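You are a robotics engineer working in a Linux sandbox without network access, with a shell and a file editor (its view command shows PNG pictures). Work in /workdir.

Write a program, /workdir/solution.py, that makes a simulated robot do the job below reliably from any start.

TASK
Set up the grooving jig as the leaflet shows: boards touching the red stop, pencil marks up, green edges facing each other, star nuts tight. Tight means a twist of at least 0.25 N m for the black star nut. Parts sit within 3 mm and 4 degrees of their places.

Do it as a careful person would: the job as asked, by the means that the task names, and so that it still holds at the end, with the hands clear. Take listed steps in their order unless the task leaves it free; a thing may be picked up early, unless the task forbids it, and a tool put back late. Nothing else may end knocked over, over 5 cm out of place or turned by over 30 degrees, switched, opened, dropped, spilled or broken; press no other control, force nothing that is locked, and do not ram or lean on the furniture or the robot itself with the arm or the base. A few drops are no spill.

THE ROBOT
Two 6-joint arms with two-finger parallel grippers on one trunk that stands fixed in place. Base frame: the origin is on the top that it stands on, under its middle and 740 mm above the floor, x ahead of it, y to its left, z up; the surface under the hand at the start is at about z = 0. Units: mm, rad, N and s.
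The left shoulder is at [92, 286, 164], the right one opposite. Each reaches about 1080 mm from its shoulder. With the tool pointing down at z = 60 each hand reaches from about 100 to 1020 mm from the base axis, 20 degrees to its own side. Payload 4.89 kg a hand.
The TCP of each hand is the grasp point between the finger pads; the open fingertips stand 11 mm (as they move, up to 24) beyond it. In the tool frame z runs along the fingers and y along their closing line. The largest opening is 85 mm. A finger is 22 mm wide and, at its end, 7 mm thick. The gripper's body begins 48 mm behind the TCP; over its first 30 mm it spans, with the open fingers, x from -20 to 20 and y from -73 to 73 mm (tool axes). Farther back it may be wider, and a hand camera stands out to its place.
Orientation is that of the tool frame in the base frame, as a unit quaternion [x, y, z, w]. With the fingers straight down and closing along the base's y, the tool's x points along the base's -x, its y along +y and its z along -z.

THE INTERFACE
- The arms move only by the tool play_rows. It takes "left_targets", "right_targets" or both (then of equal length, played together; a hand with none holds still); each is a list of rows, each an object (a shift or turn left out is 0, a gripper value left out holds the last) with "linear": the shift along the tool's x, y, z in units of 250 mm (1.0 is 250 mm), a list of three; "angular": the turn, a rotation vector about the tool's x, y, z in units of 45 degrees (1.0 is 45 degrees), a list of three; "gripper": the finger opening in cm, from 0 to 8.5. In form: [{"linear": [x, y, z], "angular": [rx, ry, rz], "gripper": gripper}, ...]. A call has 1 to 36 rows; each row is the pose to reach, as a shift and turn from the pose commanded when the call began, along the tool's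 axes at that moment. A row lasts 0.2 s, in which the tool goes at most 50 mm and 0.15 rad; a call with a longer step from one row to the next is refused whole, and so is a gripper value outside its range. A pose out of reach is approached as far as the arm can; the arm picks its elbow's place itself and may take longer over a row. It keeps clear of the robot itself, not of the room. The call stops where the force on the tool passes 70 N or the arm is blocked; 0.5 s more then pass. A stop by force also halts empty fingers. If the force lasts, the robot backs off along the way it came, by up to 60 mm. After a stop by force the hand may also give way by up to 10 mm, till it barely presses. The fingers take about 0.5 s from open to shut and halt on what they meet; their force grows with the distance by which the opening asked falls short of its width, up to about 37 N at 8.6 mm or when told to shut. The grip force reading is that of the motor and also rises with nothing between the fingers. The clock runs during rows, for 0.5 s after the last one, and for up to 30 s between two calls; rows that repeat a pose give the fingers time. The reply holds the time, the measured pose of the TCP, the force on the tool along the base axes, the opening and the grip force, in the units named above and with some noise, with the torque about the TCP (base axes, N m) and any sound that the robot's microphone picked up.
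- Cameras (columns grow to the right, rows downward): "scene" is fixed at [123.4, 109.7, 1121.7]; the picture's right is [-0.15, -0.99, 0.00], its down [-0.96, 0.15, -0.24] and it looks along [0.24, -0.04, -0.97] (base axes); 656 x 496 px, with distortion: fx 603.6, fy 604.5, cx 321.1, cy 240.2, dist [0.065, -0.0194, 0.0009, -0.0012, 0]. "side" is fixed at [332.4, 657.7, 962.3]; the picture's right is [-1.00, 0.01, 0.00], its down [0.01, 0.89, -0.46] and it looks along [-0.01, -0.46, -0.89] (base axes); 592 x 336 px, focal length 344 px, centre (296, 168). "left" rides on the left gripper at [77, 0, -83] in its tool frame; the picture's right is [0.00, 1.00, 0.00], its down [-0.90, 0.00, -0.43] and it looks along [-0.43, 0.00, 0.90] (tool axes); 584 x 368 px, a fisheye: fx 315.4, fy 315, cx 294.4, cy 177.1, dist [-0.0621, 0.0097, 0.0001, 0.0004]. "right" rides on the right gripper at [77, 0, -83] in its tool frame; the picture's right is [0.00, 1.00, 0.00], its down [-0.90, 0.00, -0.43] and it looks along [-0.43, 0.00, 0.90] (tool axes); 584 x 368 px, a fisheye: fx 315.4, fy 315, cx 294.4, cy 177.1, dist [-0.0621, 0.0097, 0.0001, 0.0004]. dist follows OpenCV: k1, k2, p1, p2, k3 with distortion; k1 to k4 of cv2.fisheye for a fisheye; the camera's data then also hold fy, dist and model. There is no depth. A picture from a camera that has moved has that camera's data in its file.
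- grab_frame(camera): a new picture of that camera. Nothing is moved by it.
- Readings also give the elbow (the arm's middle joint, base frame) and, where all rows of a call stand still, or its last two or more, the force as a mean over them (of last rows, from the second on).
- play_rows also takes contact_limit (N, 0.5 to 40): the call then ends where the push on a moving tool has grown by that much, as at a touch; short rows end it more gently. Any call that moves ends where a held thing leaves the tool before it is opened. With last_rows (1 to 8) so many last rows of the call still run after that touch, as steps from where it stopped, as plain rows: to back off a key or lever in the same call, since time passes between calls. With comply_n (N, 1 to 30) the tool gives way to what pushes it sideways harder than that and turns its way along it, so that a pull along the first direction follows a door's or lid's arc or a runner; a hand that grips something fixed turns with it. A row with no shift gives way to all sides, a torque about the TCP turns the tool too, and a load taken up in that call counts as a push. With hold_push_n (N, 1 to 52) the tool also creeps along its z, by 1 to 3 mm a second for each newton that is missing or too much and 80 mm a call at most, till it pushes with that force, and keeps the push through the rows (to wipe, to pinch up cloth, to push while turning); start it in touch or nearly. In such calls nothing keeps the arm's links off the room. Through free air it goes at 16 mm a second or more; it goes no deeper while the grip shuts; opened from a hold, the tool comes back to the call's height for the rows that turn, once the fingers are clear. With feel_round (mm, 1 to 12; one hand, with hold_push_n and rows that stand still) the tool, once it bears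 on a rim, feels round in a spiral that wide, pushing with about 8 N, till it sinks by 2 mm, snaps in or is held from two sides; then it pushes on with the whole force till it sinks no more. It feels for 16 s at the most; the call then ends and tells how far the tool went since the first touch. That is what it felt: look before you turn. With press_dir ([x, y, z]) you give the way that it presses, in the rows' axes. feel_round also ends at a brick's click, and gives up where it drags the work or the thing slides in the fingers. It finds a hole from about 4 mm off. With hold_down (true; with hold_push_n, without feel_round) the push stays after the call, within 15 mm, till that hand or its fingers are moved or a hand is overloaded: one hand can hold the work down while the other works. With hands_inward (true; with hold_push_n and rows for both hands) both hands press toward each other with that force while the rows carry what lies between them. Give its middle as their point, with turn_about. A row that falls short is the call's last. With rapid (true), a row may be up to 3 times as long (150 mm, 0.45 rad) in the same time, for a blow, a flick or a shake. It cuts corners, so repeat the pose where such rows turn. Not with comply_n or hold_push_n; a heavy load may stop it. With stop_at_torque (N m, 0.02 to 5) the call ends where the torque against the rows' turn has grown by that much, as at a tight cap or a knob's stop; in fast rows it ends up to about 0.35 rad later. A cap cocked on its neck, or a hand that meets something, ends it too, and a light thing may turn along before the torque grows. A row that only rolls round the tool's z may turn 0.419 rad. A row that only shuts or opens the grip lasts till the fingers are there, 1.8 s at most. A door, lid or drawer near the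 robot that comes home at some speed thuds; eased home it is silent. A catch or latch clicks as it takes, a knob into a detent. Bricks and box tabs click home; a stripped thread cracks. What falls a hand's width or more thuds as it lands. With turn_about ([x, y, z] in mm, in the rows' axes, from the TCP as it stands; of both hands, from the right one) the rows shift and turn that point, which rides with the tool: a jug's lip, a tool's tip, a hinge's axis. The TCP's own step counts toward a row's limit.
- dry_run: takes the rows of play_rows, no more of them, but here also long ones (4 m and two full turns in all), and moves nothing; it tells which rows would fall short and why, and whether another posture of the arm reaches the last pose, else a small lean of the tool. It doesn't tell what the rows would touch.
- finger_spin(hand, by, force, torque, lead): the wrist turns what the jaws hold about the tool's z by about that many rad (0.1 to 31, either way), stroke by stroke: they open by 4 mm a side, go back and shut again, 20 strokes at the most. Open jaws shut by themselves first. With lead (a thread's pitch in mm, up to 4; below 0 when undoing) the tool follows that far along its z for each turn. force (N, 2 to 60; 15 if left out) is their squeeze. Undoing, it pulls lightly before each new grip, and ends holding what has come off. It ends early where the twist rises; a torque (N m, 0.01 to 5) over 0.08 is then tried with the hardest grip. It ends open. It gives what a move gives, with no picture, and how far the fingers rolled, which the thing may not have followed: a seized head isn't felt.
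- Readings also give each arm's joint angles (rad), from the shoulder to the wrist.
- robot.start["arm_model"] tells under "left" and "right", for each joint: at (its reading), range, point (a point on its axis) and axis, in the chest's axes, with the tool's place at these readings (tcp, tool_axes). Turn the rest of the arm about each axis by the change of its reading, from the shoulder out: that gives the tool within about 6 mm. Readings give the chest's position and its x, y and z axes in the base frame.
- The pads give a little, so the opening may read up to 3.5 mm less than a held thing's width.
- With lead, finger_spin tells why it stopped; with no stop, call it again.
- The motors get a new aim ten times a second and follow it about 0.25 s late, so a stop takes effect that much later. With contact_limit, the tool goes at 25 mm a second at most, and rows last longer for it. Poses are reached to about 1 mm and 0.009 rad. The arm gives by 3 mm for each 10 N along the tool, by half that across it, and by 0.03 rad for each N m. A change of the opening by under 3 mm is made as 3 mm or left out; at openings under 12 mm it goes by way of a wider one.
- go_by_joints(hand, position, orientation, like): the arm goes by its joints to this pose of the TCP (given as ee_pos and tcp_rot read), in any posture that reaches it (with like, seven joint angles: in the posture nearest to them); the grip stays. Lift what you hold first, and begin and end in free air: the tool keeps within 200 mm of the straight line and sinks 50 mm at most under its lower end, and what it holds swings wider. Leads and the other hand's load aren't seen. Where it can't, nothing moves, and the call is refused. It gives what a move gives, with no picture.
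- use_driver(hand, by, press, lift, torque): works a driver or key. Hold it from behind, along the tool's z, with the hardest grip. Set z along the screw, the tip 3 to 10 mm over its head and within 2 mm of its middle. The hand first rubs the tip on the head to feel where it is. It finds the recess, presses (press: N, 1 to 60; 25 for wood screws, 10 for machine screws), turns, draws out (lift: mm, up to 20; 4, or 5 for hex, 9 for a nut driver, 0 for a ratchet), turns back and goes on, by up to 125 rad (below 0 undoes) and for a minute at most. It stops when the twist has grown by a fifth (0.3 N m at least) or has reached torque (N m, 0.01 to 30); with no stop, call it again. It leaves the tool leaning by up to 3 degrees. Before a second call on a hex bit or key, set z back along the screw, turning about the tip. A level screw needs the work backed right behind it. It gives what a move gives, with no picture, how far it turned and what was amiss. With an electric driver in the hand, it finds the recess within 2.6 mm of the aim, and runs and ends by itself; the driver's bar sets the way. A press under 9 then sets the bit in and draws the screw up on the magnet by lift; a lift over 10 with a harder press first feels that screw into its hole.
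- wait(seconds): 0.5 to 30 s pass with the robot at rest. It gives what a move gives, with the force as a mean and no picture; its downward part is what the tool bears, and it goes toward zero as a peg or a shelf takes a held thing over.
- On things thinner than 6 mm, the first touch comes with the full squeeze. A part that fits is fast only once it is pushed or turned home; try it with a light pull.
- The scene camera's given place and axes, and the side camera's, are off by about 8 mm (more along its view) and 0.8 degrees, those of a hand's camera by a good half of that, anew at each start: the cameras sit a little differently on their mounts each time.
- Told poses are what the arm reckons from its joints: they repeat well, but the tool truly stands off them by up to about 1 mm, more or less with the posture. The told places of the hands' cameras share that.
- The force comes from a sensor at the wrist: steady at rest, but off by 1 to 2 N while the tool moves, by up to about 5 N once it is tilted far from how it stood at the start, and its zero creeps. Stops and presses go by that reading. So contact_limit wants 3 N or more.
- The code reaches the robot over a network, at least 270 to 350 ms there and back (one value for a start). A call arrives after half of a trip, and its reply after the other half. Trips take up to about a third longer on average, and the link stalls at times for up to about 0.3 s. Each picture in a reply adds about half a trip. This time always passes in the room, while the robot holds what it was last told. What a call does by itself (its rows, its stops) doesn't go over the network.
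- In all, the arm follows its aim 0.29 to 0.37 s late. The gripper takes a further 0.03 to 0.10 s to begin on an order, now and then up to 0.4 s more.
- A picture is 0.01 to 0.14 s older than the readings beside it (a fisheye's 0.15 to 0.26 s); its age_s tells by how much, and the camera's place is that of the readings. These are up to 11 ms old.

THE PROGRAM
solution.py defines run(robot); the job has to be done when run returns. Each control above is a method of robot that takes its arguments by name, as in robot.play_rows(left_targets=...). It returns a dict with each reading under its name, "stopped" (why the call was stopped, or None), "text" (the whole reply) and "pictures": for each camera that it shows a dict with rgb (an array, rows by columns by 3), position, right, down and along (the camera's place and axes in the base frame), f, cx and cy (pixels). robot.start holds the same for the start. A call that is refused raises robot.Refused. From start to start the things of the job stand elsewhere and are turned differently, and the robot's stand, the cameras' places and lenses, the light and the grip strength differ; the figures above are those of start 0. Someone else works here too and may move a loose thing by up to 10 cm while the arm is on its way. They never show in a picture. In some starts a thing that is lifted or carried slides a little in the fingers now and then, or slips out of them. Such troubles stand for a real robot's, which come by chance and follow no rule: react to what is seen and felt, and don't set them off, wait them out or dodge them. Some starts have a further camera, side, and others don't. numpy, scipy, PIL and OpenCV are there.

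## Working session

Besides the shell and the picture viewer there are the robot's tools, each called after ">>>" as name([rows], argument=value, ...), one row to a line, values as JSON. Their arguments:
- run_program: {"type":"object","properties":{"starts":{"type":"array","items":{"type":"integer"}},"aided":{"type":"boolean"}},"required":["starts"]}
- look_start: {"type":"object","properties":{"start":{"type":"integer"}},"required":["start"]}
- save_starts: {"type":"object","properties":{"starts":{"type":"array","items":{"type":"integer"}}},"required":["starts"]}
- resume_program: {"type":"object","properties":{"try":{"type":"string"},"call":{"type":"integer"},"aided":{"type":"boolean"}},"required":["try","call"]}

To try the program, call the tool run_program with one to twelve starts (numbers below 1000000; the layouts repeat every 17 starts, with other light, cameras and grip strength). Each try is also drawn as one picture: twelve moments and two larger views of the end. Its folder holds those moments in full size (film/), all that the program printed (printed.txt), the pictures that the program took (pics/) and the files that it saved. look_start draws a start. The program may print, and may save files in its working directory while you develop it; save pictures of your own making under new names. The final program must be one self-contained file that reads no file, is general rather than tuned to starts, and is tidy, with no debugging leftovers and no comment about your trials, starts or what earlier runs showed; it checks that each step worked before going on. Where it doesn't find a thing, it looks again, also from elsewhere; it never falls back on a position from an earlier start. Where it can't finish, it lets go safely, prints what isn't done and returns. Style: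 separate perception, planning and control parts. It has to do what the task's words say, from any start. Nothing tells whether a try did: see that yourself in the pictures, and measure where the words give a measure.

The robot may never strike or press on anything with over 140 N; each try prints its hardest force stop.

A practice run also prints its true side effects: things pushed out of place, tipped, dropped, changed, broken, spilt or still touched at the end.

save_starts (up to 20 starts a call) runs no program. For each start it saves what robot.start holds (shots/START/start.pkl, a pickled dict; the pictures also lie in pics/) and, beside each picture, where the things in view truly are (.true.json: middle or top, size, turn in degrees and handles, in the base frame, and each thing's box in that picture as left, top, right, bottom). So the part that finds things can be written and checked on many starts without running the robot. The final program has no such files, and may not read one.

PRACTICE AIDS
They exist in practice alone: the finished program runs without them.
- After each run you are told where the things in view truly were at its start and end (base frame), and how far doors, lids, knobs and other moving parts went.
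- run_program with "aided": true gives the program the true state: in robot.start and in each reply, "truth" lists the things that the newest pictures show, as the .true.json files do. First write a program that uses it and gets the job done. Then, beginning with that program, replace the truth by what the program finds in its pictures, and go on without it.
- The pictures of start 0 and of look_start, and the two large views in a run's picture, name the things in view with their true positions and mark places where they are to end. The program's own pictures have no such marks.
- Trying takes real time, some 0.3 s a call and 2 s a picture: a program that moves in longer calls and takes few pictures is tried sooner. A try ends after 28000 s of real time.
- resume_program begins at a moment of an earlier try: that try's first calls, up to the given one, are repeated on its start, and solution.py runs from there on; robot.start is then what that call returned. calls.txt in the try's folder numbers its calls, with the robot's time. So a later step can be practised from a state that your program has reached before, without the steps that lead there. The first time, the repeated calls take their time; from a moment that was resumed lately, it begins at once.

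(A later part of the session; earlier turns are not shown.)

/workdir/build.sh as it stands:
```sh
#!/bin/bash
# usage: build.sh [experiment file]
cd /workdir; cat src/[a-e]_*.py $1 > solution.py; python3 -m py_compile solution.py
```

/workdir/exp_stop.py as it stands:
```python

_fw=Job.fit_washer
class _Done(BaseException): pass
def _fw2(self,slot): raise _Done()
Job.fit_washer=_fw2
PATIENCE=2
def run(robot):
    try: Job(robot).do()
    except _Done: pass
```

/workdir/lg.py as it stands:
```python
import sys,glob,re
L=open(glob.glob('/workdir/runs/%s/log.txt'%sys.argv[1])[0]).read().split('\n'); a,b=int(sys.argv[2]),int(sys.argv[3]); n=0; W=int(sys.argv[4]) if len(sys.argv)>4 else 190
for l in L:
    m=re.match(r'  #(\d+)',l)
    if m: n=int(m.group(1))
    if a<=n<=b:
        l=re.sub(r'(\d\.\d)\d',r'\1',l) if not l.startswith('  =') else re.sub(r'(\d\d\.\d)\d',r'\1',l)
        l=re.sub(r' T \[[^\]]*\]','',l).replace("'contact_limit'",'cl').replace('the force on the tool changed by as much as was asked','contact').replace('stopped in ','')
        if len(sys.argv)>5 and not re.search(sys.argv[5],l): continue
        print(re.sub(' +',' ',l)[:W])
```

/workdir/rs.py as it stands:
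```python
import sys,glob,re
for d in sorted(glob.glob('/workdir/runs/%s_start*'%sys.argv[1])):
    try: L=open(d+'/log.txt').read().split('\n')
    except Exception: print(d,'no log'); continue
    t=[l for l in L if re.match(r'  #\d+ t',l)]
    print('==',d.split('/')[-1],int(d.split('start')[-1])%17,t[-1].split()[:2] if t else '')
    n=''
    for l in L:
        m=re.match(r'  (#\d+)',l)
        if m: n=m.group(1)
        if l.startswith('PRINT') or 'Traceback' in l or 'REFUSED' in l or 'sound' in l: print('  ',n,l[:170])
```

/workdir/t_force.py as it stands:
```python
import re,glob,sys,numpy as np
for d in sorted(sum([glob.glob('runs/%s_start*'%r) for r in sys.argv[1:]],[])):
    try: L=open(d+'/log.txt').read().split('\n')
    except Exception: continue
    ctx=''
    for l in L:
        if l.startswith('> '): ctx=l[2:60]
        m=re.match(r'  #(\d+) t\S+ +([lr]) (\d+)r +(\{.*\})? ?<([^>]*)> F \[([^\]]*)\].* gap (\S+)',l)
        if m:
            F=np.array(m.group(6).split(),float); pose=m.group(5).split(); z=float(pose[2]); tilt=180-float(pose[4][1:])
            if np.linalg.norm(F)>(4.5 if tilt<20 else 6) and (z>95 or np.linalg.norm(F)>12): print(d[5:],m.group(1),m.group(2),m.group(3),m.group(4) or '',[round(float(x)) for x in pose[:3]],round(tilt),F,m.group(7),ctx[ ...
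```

View /workdir/v/a.png

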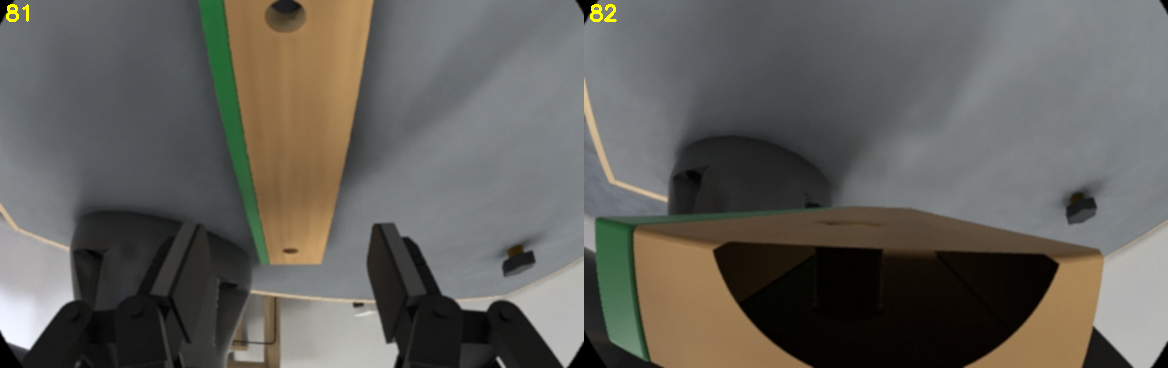

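```bash
cd /workdir && ./build.sh "dbg.py exp_stop.py"
```

```text
(no output)
```

>>> run_program(starts=[150,133,99,134,139,132,128], aided=true)

```text
start 150: the program ran to its end; ended at 517 s after 248 calls; force stops 0; side effects: none; picture: runs/031_start150/film.png
truly, at the start (base frame, mm): penciled maple board middle [299.0, 386.0, 8.0], turned -1.0 degrees; walnut fence strip middle [330.0, 602.0, 8.0], turned -41.0 degrees; green-edged guide rail middle [378.0, -199.0, 6.0], turned 94.0 degrees; penciled maple board middle [325.0, 469.0, 8.0], turned 0.0 degrees; walnut fence strip middle [280.0, -106.0, 8.0], turned 3.0 degrees; green-edged guide rail middle [99.0, -266.0, 6.0], turned 27.0 degrees; wide washer middle [444.0, 199.0, 18.0], turned -90.0 degrees; wide washer middle [444.0, 155.0, 18.0], turned -90.0 degrees; wide washer middle [444.0, 111.0, 18.0], turned -90.0 degrees; wide washer middle [444.0, 67.0, 18.0], turned -90.0 degrees; black star nut middle [499.0, 176.0, 13.0], turned 91.0 degrees; black star nut middle [444.0, 247.0, 22.0], turned -90.0 degrees; black star nut middle [519.0, -152.0, 13.0], turned 154.0 degrees; black star nut middle [362.0, -288.0, 13.0], turned 149.0 degrees; grooving jig leaflet middle [629.0, 130.0, 133.0], turned -90.0 degrees; hardware board middle [444.0, 133.0, 9.0], turned -90.0 degrees
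truly, at the end (base frame, mm): penciled maple board middle [306.0, 130.0, 26.0], turned -90.0 degrees; walnut fence strip middle [352.0, 130.0, 26.0], turned -90.0 degrees; green-edged guide rail middle [280.0, 192.0, 40.0], turned 90.0 degrees; penciled maple board middle [254.0, 130.0, 26.0], turned -90.0 degrees; walnut fence strip middle [208.0, 130.0, 26.0], turned 90.0 degrees; green-edged guide rail middle [281.0, 67.0, 40.0], turned -90.0 degrees; wide washer middle [444.0, 199.0, 18.0], turned -90.0 degrees; wide washer middle [444.0, 155.0, 18.0], turned -90.0 degrees; wide washer middle [444.0, 111.0, 18.0], turned -90.0 degrees; wide washer middle [444.0, 67.0, 18.0], turned -90.0 degrees; black star nut middle [499.0, 176.0, 13.0], turned 91.0 degrees; black star nut middle [444.0, 247.0, 22.0], turned -90.0 degrees; black star nut middle [519.0, -152.0, 13.0], turned 154.0 degrees; black star nut middle [362.0, -288.0, 13.0], turned 149.0 degrees; hardware board middle [444.0, 133.0, 9.0], turned -90.0 degrees; grooving jig leaflet middle [629.0, 130.0, 133.0], turned -90.0 degrees

start 133: the program ran to its end; ended at 544 s after 266 calls; force stops 0; side effects: none; picture: runs/031_start133/film.png
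truly, at the start (base frame, mm): penciled maple board middle [299.0, 386.0, 8.0], turned -1.0 degrees; walnut fence strip middle [330.0, 602.0, 8.0], turned -41.0 degrees; green-edged guide rail middle [378.0, -199.0, 6.0], turned 94.0 degrees; penciled maple board middle [325.0, 469.0, 8.0], turned 0.0 degrees; walnut fence strip middle [280.0, -106.0, 8.0], turned 3.0 degrees; green-edged guide rail middle [99.0, -266.0, 6.0], turned 27.0 degrees; wide washer middle [444.0, 199.0, 18.0], turned -90.0 degrees; wide washer middle [444.0, 155.0, 18.0], turned -90.0 degrees; wide washer middle [444.0, 111.0, 18.0], turned -90.0 degrees; wide washer middle [444.0, 67.0, 18.0], turned -90.0 degrees; black star nut middle [499.0, 176.0, 13.0], turned 91.0 degrees; black star nut middle [444.0, 247.0, 22.0], turned -90.0 degrees; black star nut middle [519.0, -152.0, 13.0], turned 154.0 degrees; black star nut middle [362.0, -288.0, 13.0], turned 149.0 degrees; grooving jig leaflet middle [629.0, 130.0, 133.0], turned -90.0 degrees; hardware board middle [444.0, 133.0, 9.0], turned -90.0 degrees
truly, at the end (base frame, mm): penciled maple board middle [306.0, 130.0, 26.0], turned -90.0 degrees; walnut fence strip middle [352.0, 130.0, 26.0], turned -90.0 degrees; green-edged guide rail middle [281.0, 192.0, 40.0], turned 90.0 degrees; penciled maple board middle [254.0, 130.0, 26.0], turned -90.0 degrees; walnut fence strip middle [209.0, 130.0, 26.0], turned 90.0 degrees; green-edged guide rail middle [280.0, 68.0, 40.0], turned -90.0 degrees; wide washer middle [444.0, 199.0, 18.0], turned -90.0 degrees; wide washer middle [444.0, 155.0, 18.0], turned -90.0 degrees; wide washer middle [444.0, 111.0, 18.0], turned -90.0 degrees; wide washer middle [444.0, 67.0, 18.0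], turned -90.0 degrees; black star nut middle [499.0, 176.0, 13.0], turned 91.0 degrees; black star nut middle [444.0, 247.0, 22.0], turned -90.0 degrees; black star nut middle [519.0, -152.0, 13.0], turned 154.0 degrees; black star nut middle [362.0, -288.0, 13.0], turned 149.0 degrees; hardware board middle [444.0, 133.0, 9.0], turned -90.0 degrees; grooving jig leaflet middle [629.0, 130.0, 133.0], turned -90.0 degrees

start 99: the program ran to its end; ended at 571 s after 272 calls; force stops 0; side effects: none; picture: runs/031_start99/film.png
truly, at the start (base frame, mm): penciled maple board middle [299.0, 386.0, 8.0], turned -1.0 degrees; walnut fence strip middle [330.0, 602.0, 8.0], turned -41.0 degrees; green-edged guide rail middle [378.0, -199.0, 6.0], turned 94.0 degrees; penciled maple board middle [325.0, 469.0, 8.0], turned 0.0 degrees; walnut fence strip middle [280.0, -106.0, 8.0], turned 3.0 degrees; green-edged guide rail middle [99.0, -266.0, 6.0], turned 27.0 degrees; wide washer middle [444.0, 199.0, 18.0], turned -90.0 degrees; wide washer middle [444.0, 155.0, 18.0], turned -90.0 degrees; wide washer middle [444.0, 111.0, 18.0], turned -90.0 degrees; wide washer middle [444.0, 67.0, 18.0], turned -90.0 degrees; black star nut middle [499.0, 176.0, 13.0], turned 91.0 degrees; black star nut middle [444.0, 247.0, 22.0], turned -90.0 degrees; black star nut middle [519.0, -152.0, 13.0], turned 154.0 degrees; black star nut middle [362.0, -288.0, 13.0], turned 149.0 degrees; grooving jig leaflet middle [629.0, 130.0, 133.0], turned -90.0 degrees; hardware board middle [444.0, 133.0, 9.0], turned -90.0 degrees
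truly, at the end (base frame, mm): penciled maple board middle [306.0, 130.0, 26.0], turned -90.0 degrees; walnut fence strip middle [352.0, 130.0, 26.0], turned -90.0 degrees; green-edged guide rail middle [279.0, 192.0, 40.0], turned 90.0 degrees; penciled maple board middle [254.0, 130.0, 26.0], turned -90.0 degrees; walnut fence strip middle [209.0, 130.0, 26.0], turned 90.0 degrees; green-edged guide rail middle [280.0, 67.0, 40.0], turned -90.0 degrees; wide washer middle [444.0, 199.0, 18.0], turned -90.0 degrees; wide washer middle [444.0, 155.0, 18.0], turned -90.0 degrees; wide washer middle [444.0, 111.0, 18.0], turned -90.0 degrees; wide washer middle [444.0, 67.0, 18.0], turned -90.0 degrees; black star nut middle [499.0, 176.0, 13.0], turned 91.0 degrees; black star nut middle [444.0, 247.0, 22.0], turned -90.0 degrees; black star nut middle [519.0, -152.0, 13.0], turned 154.0 degrees; black star nut middle [362.0, -288.0, 13.0], turned 149.0 degrees; hardware board middle [444.0, 133.0, 9.0], turned -90.0 degrees; grooving jig leaflet middle [629.0, 130.0, 133.0], turned -90.0 degrees

start 134: the program ran to its end; ended at 843 s after 361 calls; force stops 0; side effects: none; picture: runs/031_start134/film.png
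truly, at the start (base frame, mm): penciled maple board middle [316.0, 192.0, 8.0], turned -3.0 degrees; walnut fence strip middle [259.0, 428.0, 8.0], turned -69.0 degrees; green-edged guide rail middle [243.0, -396.0, 6.0], turned 80.0 degrees; penciled maple board middle [325.0, 269.0, 8.0], turned 0.0 degrees; walnut fence strip middle [167.0, -305.0, 8.0], turned -6.0 degrees; green-edged guide rail middle [220.0, -498.0, 6.0], turned 75.0 degrees; wide washer middle [445.0, -4.0, 18.0], turned -90.0 degrees; wide washer middle [445.0, -48.0, 18.0], turned -90.0 degrees; wide washer middle [445.0, -92.0, 18.0], turned -90.0 degrees; wide washer middle [445.0, -136.0, 18.0], turned -90.0 degrees; black star nut middle [402.0, 113.0, 15.0], turned -84.0 degrees; black star nut middle [493.0, 102.0, 13.0], turned -3.0 degrees; black star nut middle [358.0, -305.0, 13.0], turned -128.0 degrees; black star nut middle [463.0, -313.0, 13.0], turned -118.0 degrees; grooving jig leaflet middle [629.0, -70.0, 133.0], turned -90.0 degrees
truly, at the end (base frame, mm): penciled maple board middle [254.0, -70.0, 26.0], turned -90.0 degrees; walnut fence strip middle [351.0, -70.0, 26.0], turned 90.0 degrees; green-edged guide rail middle [280.0, -8.0, 40.0], turned 90.0 degrees; penciled maple board middle [306.0, -70.0, 26.0], turned -90.0 degrees; walnut fence strip middle [209.0, -70.0, 26.0], turned 90.0 degrees; green-edged guide rail middle [279.0, -133.0, 40.0], turned -90.0 degrees; wide washer middle [445.0, -4.0, 18.0], turned -90.0 degrees; wide washer middle [445.0, -48.0, 18.0], turned -90.0 degrees; wide washer middle [445.0, -92.0, 18.0], turned -90.0 degrees; wide washer middle [445.0, -136.0, 18.0], turned -90.0 degrees; black star nut middle [402.0, 113.0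, 15.0], turned -84.0 degrees; black star nut middle [493.0, 102.0, 13.0], turned -3.0 degrees; black star nut middle [358.0, -305.0, 13.0], turned -128.0 degrees; black star nut middle [463.0, -313.0, 13.0], turned -118.0 degrees; hardware board middle [445.0, -70.0, 9.0], turned -90.0 degrees; grooving jig leaflet middle [629.0, -70.0, 133.0], turned -90.0 degrees

start 139: the program ran to its end; ended at 571 s after 266 calls; force stops 0; side effects: none; picture: runs/031_start139/film.png
truly, at the start (base frame, mm): penciled maple board middle [300.0, 336.0, 8.0], turned -2.0 degrees; walnut fence strip middle [307.0, 573.0, 8.0], turned -125.0 degrees; green-edged guide rail middle [325.0, -220.0, 6.0], turned 90.0 degrees; penciled maple board middle [375.0, 419.0, 8.0], turned 0.0 degrees; walnut fence strip middle [327.0, -161.0, 8.0], turned -1.0 degrees; green-edged guide rail middle [113.0, -235.0, 6.0], turned 34.0 degrees; wide washer middle [503.0, 136.0, 18.0], turned -88.0 degrees; wide washer middle [504.0, 92.0, 18.0], turned -88.0 degrees; wide washer middle [506.0, 48.0, 18.0], turned -88.0 degrees; wide washer middle [507.0, 4.0, 18.0], turned -88.0 degrees; black star nut middle [476.0, 253.0, 22.0], turned 14.0 degrees; black star nut middle [457.0, -40.0, 13.0], turned 136.0 degrees; black star nut middle [388.0, -282.0, 13.0], turned -173.0 degrees; black star nut middle [515.0, -212.0, 13.0], turned -166.0 degrees; grooving jig leaflet middle [670.0, 120.0, 133.0], turned -92.0 degrees; hardware board middle [505.0, 70.0, 9.0], turned -88.0 degrees
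truly, at the end (base frame, mm): penciled maple board middle [304.0, 80.0, 26.0], turned -90.0 degrees; walnut fence strip middle [401.0, 79.0, 26.0], turned -90.0 degrees; green-edged guide rail middle [330.0, 142.0, 40.0], turned 90.0 degrees; penciled maple board middle [356.0, 80.0, 26.0], turned -90.0 degrees; walnut fence strip middle [259.0, 80.0, 26.0], turned -90.0 degrees; green-edged guide rail middle [330.0, 17.0, 40.0], turned -90.0 degrees; wide washer middle [503.0, 136.0, 18.0], turned -88.0 degrees; wide washer middle [504.0, 92.0, 18.0], turned -88.0 degrees; wide washer middle [506.0, 48.0, 18.0], turned -88.0 degrees; wide washer middle [507.0, 4.0, 18.0], turned -88.0 degrees; black star nut middle [476.0, 253.0, 22.0], turned 14.0 degrees; black star nut middle [457.0, -40.0, 13.0], turned 136.0 degrees; black star nut middle [388.0, -282.0, 13.0], turned -173.0 degrees; black star nut middle [515.0, -212.0, 13.0], turned -166.0 degrees; hardware board middle [505.0, 70.0, 9.0], turned -88.0 degrees; grooving jig leaflet middle [670.0, 120.0, 133.0], turned -92.0 degrees

start 132: the program ran to its end; ended at 595 s after 276 calls; force stops 0; side effects: none; picture: runs/031_start132/film.png
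truly, at the start (base frame, mm): penciled maple board middle [342.0, 366.0, 8.0], turned 0.0 degrees; walnut fence strip middle [272.0, 601.0, 8.0], turned -17.0 degrees; green-edged guide rail middle [325.0, -220.0, 6.0], turned 90.0 degrees; penciled maple board middle [379.0, 453.0, 8.0], turned -178.0 degrees; walnut fence strip middle [248.0, -151.0, 8.0], turned -9.0 degrees; green-edged guide rail middle [209.0, -311.0, 6.0], turned 93.0 degrees; wide washer middle [509.0, 107.0, 18.0], turned -89.0 degrees; wide washer middle [510.0, 63.0, 18.0], turned -89.0 degrees; wide washer middle [510.0, 19.0, 18.0], turned -89.0 degrees; wide washer middle [510.0, -25.0, 18.0], turned -89.0 degrees; black star nut middle [456.0, 275.0, 13.0], turned -162.0 degrees; black star nut middle [509.0, 155.0, 22.0], turned -89.0 degrees; black star nut middle [500.0, -214.0, 13.0], turned 84.0 degrees; black star nut middle [411.0, -318.0, 13.0], turned 83.0 degrees; grooving jig leaflet middle [650.0, 14.0, 133.0], turned -90.0 degrees; hardware board middle [510.0, 41.0, 9.0], turned -89.0 degrees
truly, at the end (base frame, mm): penciled maple board middle [304.0, 80.0, 26.0], turned -90.0 degrees; walnut fence strip middle [401.0, 80.0, 26.0], turned -90.0 degrees; green-edged guide rail middle [331.0, 143.0, 40.0], turned 90.0 degrees; penciled maple board middle [356.0, 80.0, 26.0], turned -90.0 degrees; walnut fence strip middle [259.0, 80.0, 26.0], turned -90.0 degrees; green-edged guide rail middle [330.0, 18.0, 40.0], turned -90.0 degrees; wide washer middle [509.0, 107.0, 18.0], turned -89.0 degrees; wide washer middle [510.0, 63.0, 18.0], turned -89.0 degrees; wide washer middle [510.0, 19.0, 18.0], turned -89.0 degrees; wide washer middle [510.0, -25.0, 18.0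], turned -89.0 degrees; black star nut middle [456.0, 275.0, 13.0], turned -162.0 degrees; black star nut middle [509.0, 155.0, 22.0], turned -89.0 degrees; black star nut middle [500.0, -214.0, 13.0], turned 84.0 degrees; black star nut middle [411.0, -318.0, 13.0], turned 83.0 degrees; hardware board middle [510.0, 41.0, 9.0], turned -89.0 degrees; grooving jig leaflet middle [650.0, 14.0, 133.0], turned -90.0 degrees

start 128: the program ran to its end; ended at 805 s after 335 calls; force stops 0; side effects: none; picture: runs/031_start128/film.png
truly, at the start (base frame, mm): penciled maple board middle [260.0, 242.0, 8.0], turned -1.0 degrees; walnut fence strip middle [286.0, 492.0, 8.0], turned 5.0 degrees; green-edged guide rail middle [250.0, -351.0, 6.0], turned 95.0 degrees; penciled maple board middle [309.0, 358.0, 8.0], turned -1.0 degrees; walnut fence strip middle [158.0, -237.0, 8.0], turned -10.0 degrees; green-edged guide rail middle [321.0, -438.0, 6.0], turned 82.0 degrees; wide washer middle [395.0, 46.0, 18.0], turned -90.0 degrees; wide washer middle [395.0, 2.0, 18.0], turned -90.0 degrees; wide washer middle [395.0, -42.0, 18.0], turned -90.0 degrees; wide washer middle [395.0, -86.0, 18.0], turned -90.0 degrees; black star nut middle [358.0, 172.0, 13.0], turned 13.0 degrees; black star nut middle [395.0, 94.0, 22.0], turned -90.0 degrees; black star nut middle [400.0, -308.0, 13.0], turned -10.0 degrees; black star nut middle [432.0, -140.0, 15.0], turned 57.0 degrees; grooving jig leaflet middle [570.0, -33.0, 133.0], turned -92.0 degrees; hardware board middle [395.0, -20.0, 9.0], turned -90.0 degrees
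truly, at the end (base frame, mm): penciled maple board middle [204.0, -20.0, 26.0], turned -90.0 degrees; walnut fence strip middle [159.0, -20.0, 26.0], turned 90.0 degrees; green-edged guide rail middle [230.0, -82.0, 40.0], turned -90.0 degrees; penciled maple board middle [256.0, -20.0, 26.0], turned -90.0 degrees; walnut fence strip middle [301.0, -20.0, 26.0], turned -90.0 degrees; green-edged guide rail middle [230.0, 43.0, 40.0], turned 90.0 degrees; wide washer middle [395.0, 46.0, 18.0], turned -90.0 degrees; wide washer middle [395.0, 2.0, 18.0], turned -90.0 degrees; wide washer middle [395.0, -42.0, 18.0], turned -90.0 degrees; wide washer middle [395.0, -86.0, 18.0], turned -90.0 degrees; black star nut middle [358.0, 172.0, 13.0], turned 13.0 degrees; black star nut middle [395.0, 94.0, 22.0], turned -90.0 degrees; black star nut middle [400.0, -308.0, 13.0], turned -10.0 degrees; black star nut middle [432.0, -140.0, 15.0], turned 57.0 degrees; hardware board middle [395.0, -20.0, 9.0], turned -90.0 degrees; grooving jig leaflet middle [570.0, -33.0, 133.0], turned -92.0 degrees
```

```bash
cd /workdir; python3 rs.py 031; python3 t_force.py 031; for s in 150 133 99; do python3 lg.py 031_start$s 0 3000 170 "" | grep -A12 -E "take Grip\(right guide rail<9" | cut -c1-160 | tail -8; done
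```

```text
== 031_start128 9 ['#334', 't804.0']
   #80 PRINT board 2: something is in the way of the board
   #186 PRINT fence strip 2: the fence strip is not where it was
== 031_start132 13 ['#275', 't594.1']
== 031_start133 14 ['#265', 't543.1']
== 031_start134 15 ['#360', 't842.1']
   #46 PRINT board 1: the board is not where it was
   #107 PRINT board 2: stopped in row 3 (left hand): the held thing left the tool; the commanded pose is now the measured one
== 031_start139 3 ['#265', 't570.0']
== 031_start150 14 ['#247', 't516.1']
== 031_start99 14 ['#271', 't570.7']
 #213 look right pic75 <93.6 -256.6 53.4 y117.2 t149.5>
 = measure_again guide rail, pic75, <98.6 -265.9 12.0 y-63.0 t0.00> -> <99.0 -266.5 12.0 y-62.9 t0.00> 0.0s
 #214 t443.9 r 8r {cl: 4.0} <93.9 -256.2 26.0 y116.9 t150.1> F [1.6 1.9 0.3] gap 58.1 0.1 
 #215 t445.4 r 2r <93.9 -256.1 26.0 y117.1 t150.2> F [1.4 1.4 0.6] gap 40.0 38.8 
 #216 t446.9 r 2r <93.8 -256.0 30.2 y116.9 t150.1> F [ 0.9 2. -0.8] gap 40.0 39.2 
 #217 t449.1 r 6r <119.6 -240.4 30.4 y116.9 t150.1> F [ 0.7 1.3 -0.1] gap 40.0 39.1 
 #218 t451.3 r 6r <119.8 -241.4 119.7 y116.9 t150.1> F [ 1.4 1.1 -0.1] gap 40.0 38.5 
 #219 look right pic76 <119.8 -241.4 119.7 y116.9 t150.1>
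 #226 look right pic78 <94.2 -257.8 54.2 y117.0 t149.7>
 = measure_again guide rail, pic78, <99.0 -266.9 12.0 y-62.8 t0.00> -> <98.8 -266.3 12.0 y-62.8 t0.00> 0.0s
 #227 t468.5 r 9r {cl: 4.0} <94.4 -255.8 25.3 y117.0 t149.7> F [ 0.8 -0.1 0.4] gap 58.0 0.0 
 #228 t470.0 r 2r <94.4 -255.7 25.4 y117.1 t149.9> F [0.7 0.2 0.9] gap 40.0 36.7 
 #229 t471.4 r 2r <94.2 -256.0 29.1 y117.3 t150.1> F [ 1.1 -0.2 0. ] gap 40.0 37.3 
 #230 t473.5 r 6r <119.8 -240.8 29.6 y117.3 t150.1> F [ 0.2 -0.1 -0.4] gap 40.0 37.3 
 #231 t475.6 r 6r <119.8 -241.4 118.5 y117.3 t149.9> F [ 0.3 -0.3 -0.3] gap 40.0 37.5 
 #232 look right pic79 <119.8 -241.4 118.5 y117.3 t149.9>
 #232 look right pic78 <92.9 -256.0 54.0 y117.4 t150.2>
 = measure_again guide rail, pic78, <98.3 -266.4 12.0 y-62.8 t0.00> -> <98.6 -266.7 12.0 y-62.8 t0.00> 0.0s
 #233 t494.5 r 9r {cl: 4.0} <93.6 -256.7 25.7 y117.4 t150.2> F [-0.3 1.1 2.1] gap 58.0 0.0 
 #234 t496.0 r 2r <93.6 -256.7 25.8 y117.4 t150.2> F [-0.6 1.5 1.4] gap 40.0 24.4 
 #235 t497.6 r 2r <93.7 -256.6 29.8 y117.4 t150.3> F [-0.5 1.5 1.1] gap 40.0 25.2 
 #236 t499.5 r 5r <119.3 -241.7 29.6 y117.4 t150.3> F [-0.6 0.9 1.1] gap 40.0 24.9 
 #237 t501.7 r 6r <118.9 -242.1 119.1 y117.4 t150.2> F [-0.2 1.1 0.7] gap 40.0 24.6 
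 #238 look right pic79 <118.9 -242.1 119.1 y117.4 t150.2>
```

```bash
cd /workdir && python3 lg.py 031_start128 62 112 170 "" | cut -c1-170 | head -90
```

```text
 #62 look left pic23 <309.5 358.5 147.4 y-90.0 t179.8>
 = fit_lying board, (pic22, pic23), <309.8 358.2 16.0 y178.6 t0.00> -> (<310.3 358.1 16.0 y178.7 t0.00>, 1.00) 0.1s
 = measure_lying board, (pic22, pic23), <309.8 358.2 16.0 y178.6 t0.00> -> <310.3 358.1 16.0 y178.7 t0.00> 0.1s
> take Grip(left board<310.3 358.1 16.0 y178.7 t0.0> hold<-30.0 0.0 11.0 y180.0 t180.0> o70)
 #63 t180.3 l 14r <340.6 357.8 127.6 y-1.4 t179.6> F [ 0. -0.2 0.6] gap 70.4 0.1 
 #64 look left pic24 <340.6 357.8 127.6 y-1.4 t179.6>
 = measure_again board, pic24, <310.3 358.1 16.0 y178.7 t0.00> -> <309.8 358.2 16.0 y178.7 t0.00> 0.0s
 #65 t182.7 l 4r <339.9 358.1 55.3 y-1.6 t179.6> F [ 0.4 -0.1 0.8] gap 70.4 0.1 
 #66 look left pic25 <339.9 358.1 55.3 y-1.6 t179.6>
 = measure_again board, pic25, <309.8 358.2 16.0 y178.7 t0.00> -> <309.8 358.0 16.0 y178.7 t0.00> 0.0s
 #67 t186.1 l 9r {cl: 4.0} <340.3 357.4 27.0 y-1.0 t179.7> F [0.3 0.2 0.8] gap 70.4 0.0 
 #68 t187.7 l 2r <340.3 357.4 27.0 y-1.1 t179.7> F [0.4 0.1 0.6] gap 52.0 20.4 
 #69 t189.4 l 2r <340.2 357.6 30.4 y-1.0 t179.6> F [ 0. -0.4 -1.4] gap 52.0 20.8 
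 #70 t191.6 l 6r <370.3 357.3 31.6 y-1.0 t179.7> F [-0.5 -0.2 1.2] gap 52.0 20.5 
 #71 t194.1 l 7r <370.0 357.5 132.1 y-1.0 t179.6> F [ 0.4 -0.1 -1.5] gap 52.0 20.4 
 #72 look left pic26 <370.0 357.5 132.1 y-1.0 t179.6>
 = fit_held_flat board, pic26, <339.5 358.1 121.1 y178.8 t0.11> -> (<339.5 358.3 117.2 y179.0 t0.12>, 1.00) 0.0s
< take left
> lay left, <-8.0 -35.5 16.0 y0.0 t0.0>
> line_up left, <-8.0 -35.5 16.0 y0.0 t0.0>, 40, 0.7
 #73 t198.7 l 14r <264.9 -58.1 132.3 y-89.8 t179.4> F [ 0.4 0. -1. ] gap 52.0 20.5 
 #74 look left pic27 <264.9 -58.1 132.3 y-89.8 t179.4>
 = fit_held_flat board, pic27, <265.1 -27.7 117.3 y90.2 t0.33> -> (<264.9 -27.7 117.6 y90.1 t0.30>, 0.86) 0.0s
 = fit_jig <-0.46 -0.14 0.25 y0.04 t0.01>
 #75 t200.9 l 3r <265.3 -58.4 89.4 y-89.8 t179.5> F [ 0.5 0.1 -1.1] gap 52.0 20.3 
 #76 look left pic28 <265.3 -58.4 89.4 y-89.8 t179.5>
 = fit_held_flat board, pic28, <265.2 -28.0 74.7 y90.1 t0.13> -> (<265.4 -28.0 74.8 y90.2 t0.18>, 1.00) 0.0s
 = fit_jig <-0.52 -0.35 0.38 y-0.02 t0.01>
 #77 t202.9 l 2r <265.1 -59.5 89.1 y-89.8 t179.5> F [ 0.4 -0.1 -1. ] gap 52.0 20.4 
 #78 look left pic29 <265.1 -59.5 89.1 y-89.8 t179.5>
 = fit_held_flat board, pic29, <265.2 -29.1 74.5 y90.2 t0.18> -> (<265.5 -29.0 74.1 y90.2 t0.18>, 1.00) 0.0s
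 = fit_jig <-0.77 -0.46 0.13 y0.02 t0.02>
< line_up <265.2 -59.1 49.1 y-89.9 t179.7>
 #79 t205.0 l 2r <265.0 -59.3 69.7 y-89.8 t179.5> F [ 0.6 -0.4 -1. ] gap 52.0 20.2 
 #80 t207.2 l 7r {cl: 4.0} <265.2 -59.4 54.0 y-89.8 t179.7> F [ 0.4 -0.2 0.9] gap 52.0 20.4 STOP row 7 (left hand): contact; the commanded pose now lies on the row's line
! Setback in lay something is in the way of the board
PRINT board 2: something is in the way of the board
> recover 
 #81 t209.4 l 6r <265.1 -59.1 130.3 y-89.8 t179.5> F [ 0. -0.4 -1.4] gap 52.0 20.6 
> set_down left, <380.0 288.0 16.0 y0.0 t0.0>
 #82 t213.3 l 14r <351.4 288.6 132.1 y179.6 t179.5> F [ 0.2 -0.6 -1. ] gap 52.0 20.5 
 #83 look left pic30 <351.4 288.6 132.1 y179.6 t179.5>
 = fit_held_flat board, pic30, <381.7 287.9 117.1 y-0.28 t0.25> -> (<381.3 288.3 118.7 y-0.11 t2.12>, 1.00) 0.0s
 #84 t215.8 l 5r <350.8 287.5 60.1 y179.7 t177.7> F [ 0.4 -0.2 -1. ] gap 52.0 20.0 
 #85 t218.8 l 10r {cl: 4.0} <350.7 287.8 31.3 y179.7 t177.5> F [ 0.1 -0.5 -1. ] gap 52.0 21.1 STOP row 10 (left hand): contact; the commanded pose now lies on the row's l
 #86 t220.8 l 2r <350.6 287.8 31.0 y179.7 t177.7> F [ 0.2 -0.6 0.7] gap 70.7 0.1 
 #87 t223.2 l 7r <350.4 287.8 131.7 y179.7 t177.7> F [ 0.5 -0.5 0.1] gap 70.7 0.0 
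 #88 t226.1 l 9r <260.8 420.7 369.7 y179.8 t154.5> F [ 0.3 -0.4 0.2] gap 85.2 0.0 
 #89 look left pic31 <260.8 420.7 369.7 y179.8 t154.5>
 #90 t229.6 l 10r <340.5 89.8 369.1 y-179.8 t154.3> F [0.2 0.2 0.4] gap 85.2 0.0 
 #91 look left pic32 <340.5 89.8 369.1 y-179.8 t154.3>
 #92 t232.9 l 8r <470.0 300.7 370.5 y-179.8 t154.3> F [ 0.5 -0.6 0.6] gap 85.2 0.1 
 #93 look left pic33 <470.0 300.7 370.5 y-179.8 t154.3>
 #94 t237.1 l 13r <299.5 720.7 400.7 y-134.3 t179.8> F [ 0.5 -0.5 0.4] gap 85.2 0.1 
 #95 t240.4 r 11r <259.3 -419.7 370.8 y179.7 t154.5> F [-0.3 0.4 -0.8] gap 85.2 0.1 
 #96 look right pic34 <259.3 -419.7 370.8 y179.7 t154.5>
 #97 t244.0 r 10r <339.2 -89.1 370.0 y-179.7 t154.4> F [-0.4 0.4 -0.6] gap 85.2 0.0 
 #98 look right pic35 <339.2 -89.1 370.0 y-179.7 t154.4>
 #99 t247.1 r 8r <470.2 -300.6 369.9 y-179.7 t154.4> F [-0.8 1. -0.8] gap 85.2 0.2 
 #100 look right pic36 <470.2 -300.6 369.9 y-179.7 t154.4>
 = fit_lying board, (pic31, pic32, pic33, pic35, pic36), <390.0 286.8 16.0 y2.00 t0.00> -> (<389.2 287.9 16.0 y-0.15 t0.00>, 1.00) 0.1s
 = fit_lying board, (pic31, pic32, pic33, pic34, pic35, pic36), <189.0 -25.1 16.0 y-90.0 t0.00> -> (<193.8 -27.6 34.6 y-89.5 t0.80>, 0.87) 2.1s
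 = find_flat board, (pic31, pic32, pic33, pic34, pic35, pic36), 4, 16 -> ((<389.2 287.9 16.0 y-0.15 t0.00>, 1.00), (<193.8 -27.6 34.6 y90.4 t0.80>, 0.87)) 2.7s
 = fit_lying fence strip, (pic31, pic32, pic33, pic35), <288.0 490.8 16.0 y6.00 t0.00> -> (<286.0 491.7 16.0 y5.16 t0.00>, 0.94) 0.1s
 = fit_lying fence strip, (pic31, pic32, pic33, pic34, pic35, pic36), <159.0 -235.1 16.0 y-10.0 t0.00> -> (<157.3 -236.2 16.0 y-10.2 t0.00>, 0.90) 0.2s
 = find_flat fence strip, (pic31, pic32, pic33, pic34, pic35, pic36), 4, 16 -> ((<286.0 491.7 16.0 y5.16 t0.00>, 0.94), (<157.3 -236.2 16.0 y-10.2 t0.00>, 0.90)) 0.7s
 = fit_lying guide rail, (pic32, pic33, pic34, pic35, pic36), <249.3 -349.1 12.0 y6.00 t0.00> -> (<248.9 -350.0 12.0 y5.19 t0.00>, 0.95) 0.1s
 = fit_lying guide rail, (pic32, pic33, pic34, pic35, pic36), <248.6 -343.1 12.0 y-174.0 t0.00> -> (<248.2 -344.0 12.0 y-174.8 t0.00>, 0.83) 0.1s
 = fit_lying guide rail, (pic32, pic34, pic35, pic36), <320.6 -436.1 12.0 y-6.00 t0.00> -> (<320.6 -437.0 12.0 y-7.53 t0.00>, 0.97) 0.1s
 = fit_lying guide rail, (pic32, pic34, pic35, pic36), <321.3 -430.1 12.0 y174.0 t0.00> -> (<321.4 -431.0 12.0 y172.4 t0.00>, 0.84) 0.1s
 = find_flat guide rail, (pic31, pic32, pic33, pic34, pic35, pic36), 4, 12 -> ((<248.9 -350.0 12.0 y5.19 t0.00>, 0.95), (<320.6 -437.0 12.0 y-7.53 t0.00>, 0.97)) 1.0s
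 = fit_lying hardware board, (pic31, pic32, pic33, pic35, pic36), <396.0 -19.1 9.00 y-90.0 t0.00> -> (<394.5 -19.9 9.00 y-89.9 t0.00>, 0.95) 0.1s
 = fit_lying hardware board, (pic31, pic32, pic33, pic34, pic35, pic36), <309.0 -19.1 9.00 y-90.0 t0.00> -> (<308.4 -30.3 19.6 y-89.9 t0.31>, 0.45) 2.3s
 = fit_lying hardware board, (pic31, pic32, pic33, pic34, pic35, pic36), <147.0 -7.14 9.00 y-90.0 t0.00> -> (<143.1 -33.1 28.4 y-89.7 t38.5>, 0.50) 2.1s
 = fit_lying hardware board, (pic31, pic32, pic33, pic34, pic35, pic36), <264.0 -16.1 9.00 y74.0 t0.00> -> (<277.1 -5.96 34.2 y77.8 t18.4>, 0.28) 2.0s
 = find_flat hardware board, (pic31, pic32, pic33, pic34, pic35, pic36), 4, 9 -> ((<394.5 -19.9 9.00 y-89.9 t0.00>, 0.95), (<308.4 -30.3 19.6 y-89.9 t0.31>, 0.45), (<143.
 = find_round star nut, (pic31, pic32, pic33, pic34, pic35, pic36), 10, 18 -> ((<399.3 -307.7 24.5 y-9.49 t1.99>, 1.08), (<394.4 93.8 34.0 y-29.0 t2.87>, 0.99), (<440.8 -
 = find_round washer, (pic31, pic32, pic33, pic34, pic35, pic36), 10, 19 -> ((<394.8 1.79 19.1 y-117.1 t0.09>, 0.96), (<394.1 -42.1 21.2 y62.9 t0.27>, 1.01), (<394.8 45.8
STOCK board(389 288 16 y-0 t0) strip(286 492 16 y5 t0) strip(157 -236 16 y-10 t0) rail(321 -437 12 y-8 t0) rail(249 -350 12 y5 t0) board(395 -20 9 y-90 t0) r nut(399 -308
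> examine board<389.2 287.9 16.0 y-0.1 t0.0>
 #101 t277.7 r 13r <299.3 -720.6 399.9 y134.3 t179.7> F [-0.2 1. -0.1] gap 85.2 0.1 
 #102 t281.5 l 14r <391.8 287.6 148.7 y-148.2 t179.7> F [0.3 0.3 0.5] gap 85.2 0.0 
 #103 look left pic37 <391.8 287.6 148.7 y-148.2 t179.7>
 #104 t285.9 l 14r <389.8 287.8 147.7 y-58.6 t179.8> F [0.3 0.1 0.6] gap 85.2 0.0 
 #105 look left pic38 <389.8 287.8 147.7 y-58.6 t179.8>
 = fit_lying board, (pic37, pic38), <389.2 287.9 16.0 y-0.15 t0.00> -> (<390.3 287.7 16.0 y-0.06 t0.00>, 0.97) 0.1s
 = measure_lying board, (pic37, pic38), <389.2 287.9 16.0 y-0.15 t0.00> -> <390.3 287.7 16.0 y-0.06 t0.00> 0.1s
> take Grip(left board<390.3 287.7 16.0 y-0.0 t0.0> hold<0.0 0.0 11.0 y180.0 t180.0> o70)
 #106 t291.2 l 18r <390.6 287.4 127.7 y-180.0 t179.8> F [ 0.2 -0.1 0.9] gap 70.4 0.1 
 #107 look left pic39 <390.6 287.4 127.7 y-180.0 t179.8>
```

```bash
cd /workdir; for s in 145 146 147 148 149 151; do echo == $s; cat runs/029_start$s/printed.txt; done; ls runs/029_start148/pics | grep png | head -90 | tr '\n' ' '; grep -n -i -E "stop|left the" runs/029_start148/calls.txt | head -20; head -5 runs/029_start148/calls.txt
```

```text
== 145
board 2: stopped in row 14 (left hand): the held thing left the tool; the commanded pose is now the measured one
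The jig is set up.
== 146
guide rail 1: the guide rail is not where it was
The jig is set up.
== 147
The jig is set up.
== 148
board 2: the board is not where it was
fence strip 2: a fence strip lies beside its place
The jig is set up.
== 149
The jig is set up.
== 151
board 2: the board is not where it was
The jig is set up.
000_left.png 000_right.png 000_scene.png 000_side.png 005_right.png 008_right.png 012_left.png 014_left.png 017_left.png 019_left.png 022_left.png 024_left.png 027_left.png 029_left.png 034_right.png 036_right.png 039_right.png 041_right.png 044_right.png 046_right.png 050_left.png 053_left.png 055_left.png 058_left.png 063_left.png 065_left.png 067_left.png 075_left.png 077_left.png 079_left.png 082_left.png 084_left.png 088_left.png 090_left.png 093_left.png 095_left.png 097_left.png 100_left.png 103_right.png 106_right.png 108_right.png 112_left.png 114_left.png 116_left.png 118_left.png 123_left.png 125_left.png 127_left.png 134_left.png 136_left.png 138_left.png 145_left.png 152_left.png 161_right.png 167_right.png 169_right.png 176_right.png 178_right.png 185_right.png 187_right.png 189_right.png 191_right.png 193_right.png 198_right.png 200_right.png 202_right.png 204_right.png 206_right.png 214_right.png 216_right.png 219_left.png 226_left.png 228_left.png 230_left.png 233_left.png 235_left.png 239_left.png 241_left.png 248_left.png 250_left.png 252_left.png 254_left.png 258_left.png 260_left.png 262_left.png 264_left.png 267_left.png 274_left.png 276_left.png 278_left.png 1 2.9 s play_rows
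2 7.2 s play_rows
3 10.4 s play_rows
4 10.7 s grab_frame
5 13.8 s play_rows
```

```bash
cd /workdir && cat mont.py | head -12; cd runs/029_start148/pics && python3 ../../../mont.py ../../../v/a.png 3 0.8 219_left.png 226_left.png 228_left.png 230_left.png 233_left.png 235_left.png 239_left.png 241_left.png 248_left.png 250_left.png 252_left.png 254_left.png 258_left.png 260_left.png 262_left.png 264_left.png 267_left.png 274_left.png
```

```text
import sys, cv2, numpy as np
def mont(files, out, cols=3, scale=1.0):
    ims=[cv2.imread(f) if isinstance(f,str) else f for f in files]
    ims=[cv2.resize(i,None,fx=scale,fy=scale,interpolation=cv2.INTER_CUBIC if scale>1 else cv2.INTER_AREA) for i in ims]
    h=max(i.shape[0] for i in ims); w=max(i.shape[1] for i in ims)
    rows=(len(ims)+cols-1)//cols
    M=np.zeros((rows*h,cols*w,3),np.uint8)
    for k,i in enumerate(ims):
        M[k//cols*h:k//cols*h+i.shape[0],k%cols*w:k%cols*w+i.shape[1]]=i
    cv2.imwrite(out,M)
if __name__=="__main__":
    mont(sys.argv[4:],sys.argv[1],int(sys.argv[2]),float(sys.argv[3]))
```

View /workdir/v/a.png

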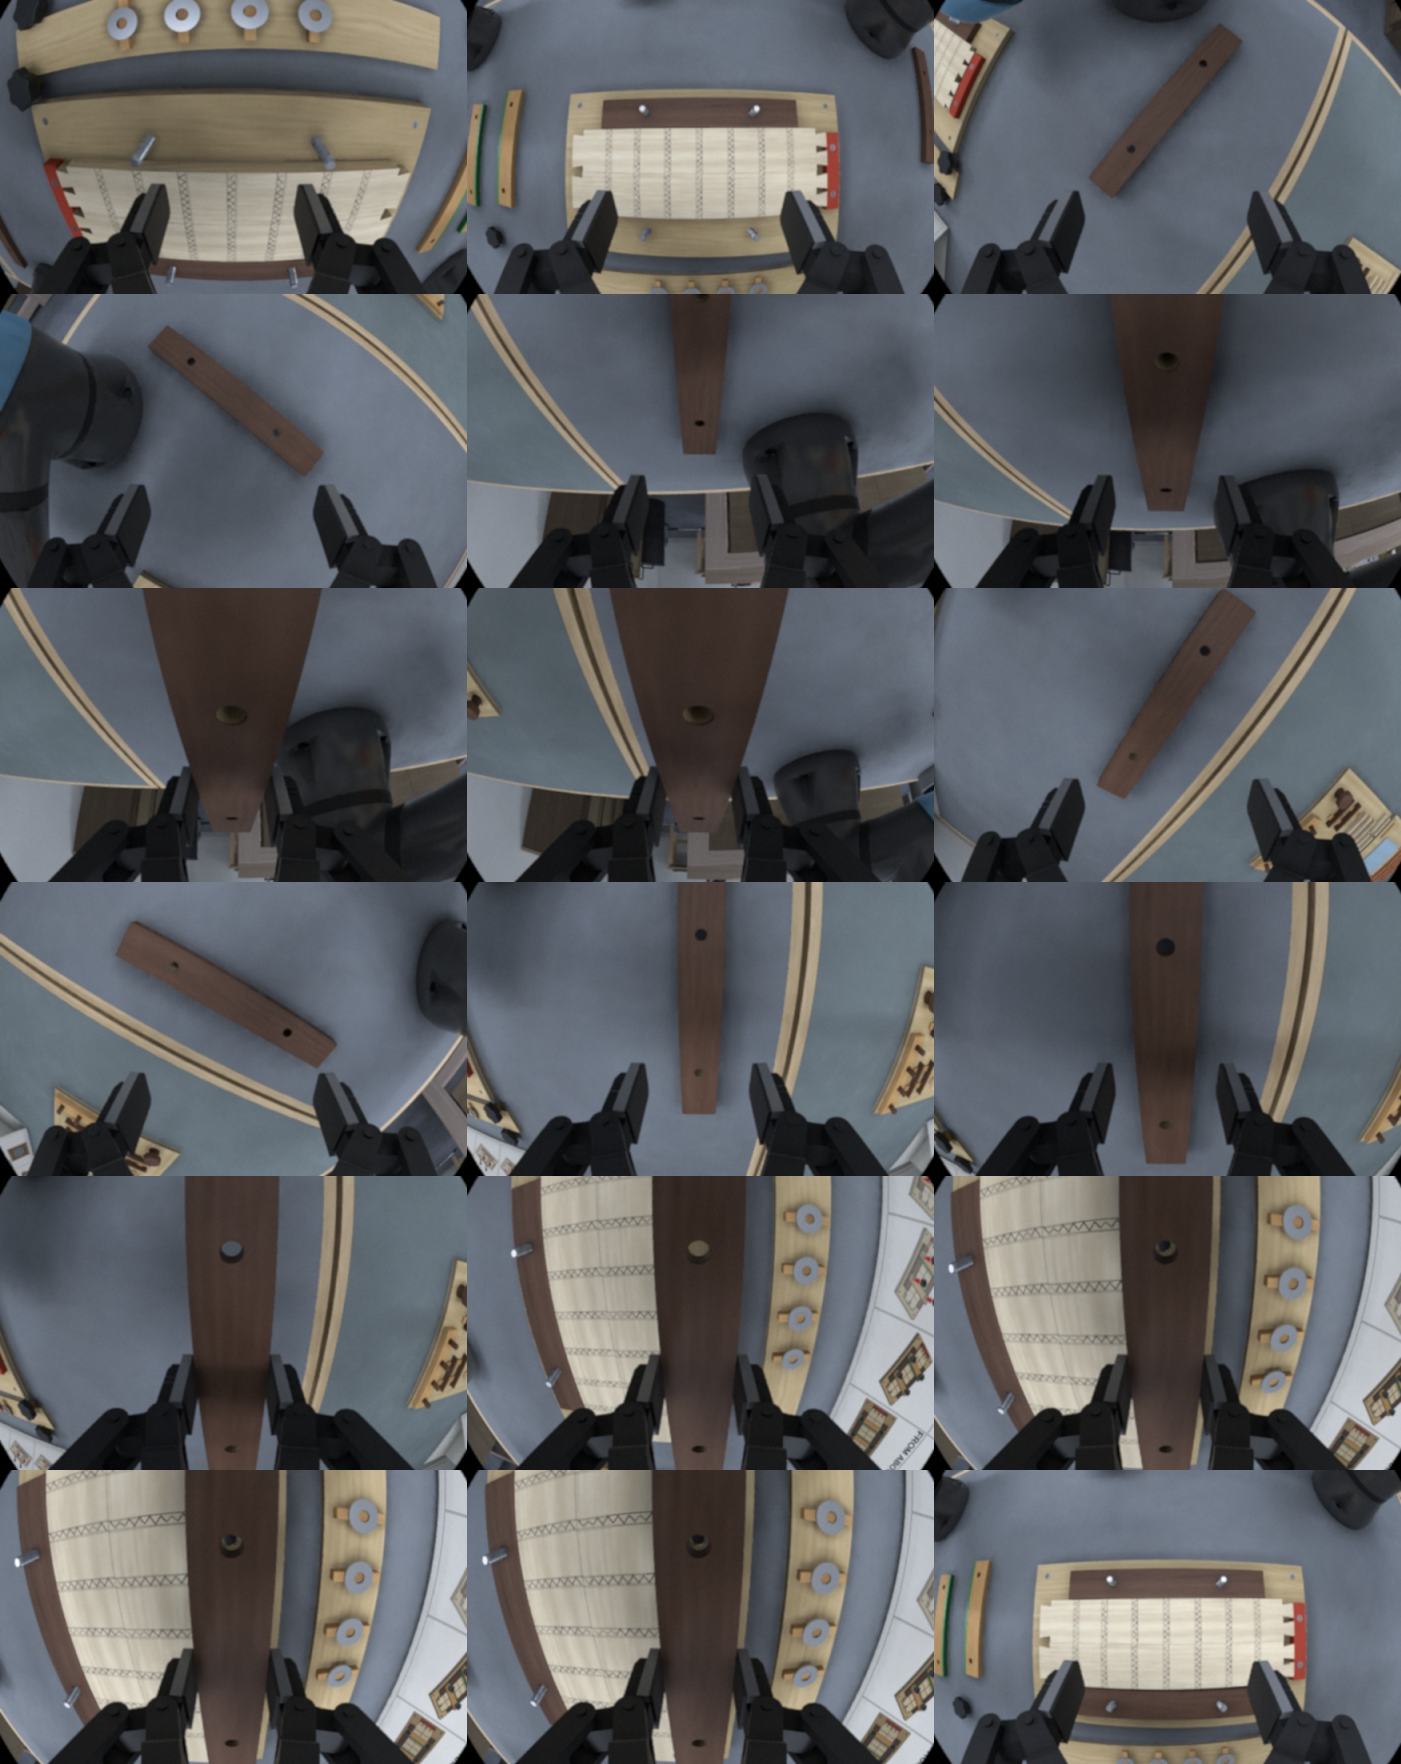

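```bash
cd /workdir && ./build.sh && awk 'length>120' solution.py | wc -l; python3 -m pyflakes solution.py 2>&1 | head; grep -n -E "truth|open\(|pickle|note\(|TODO" solution.py | head; md5sum solution.py; rm -rf src_ctx10; cp -r src src_ctx10; df -h /workdir | tail -1
```

```text
0
python3.13: No module named pyflakes
fb41721e5d9adbd11b82946681132e5c  solution.py
/dev/vda        252G   12G   70G  15% /
```

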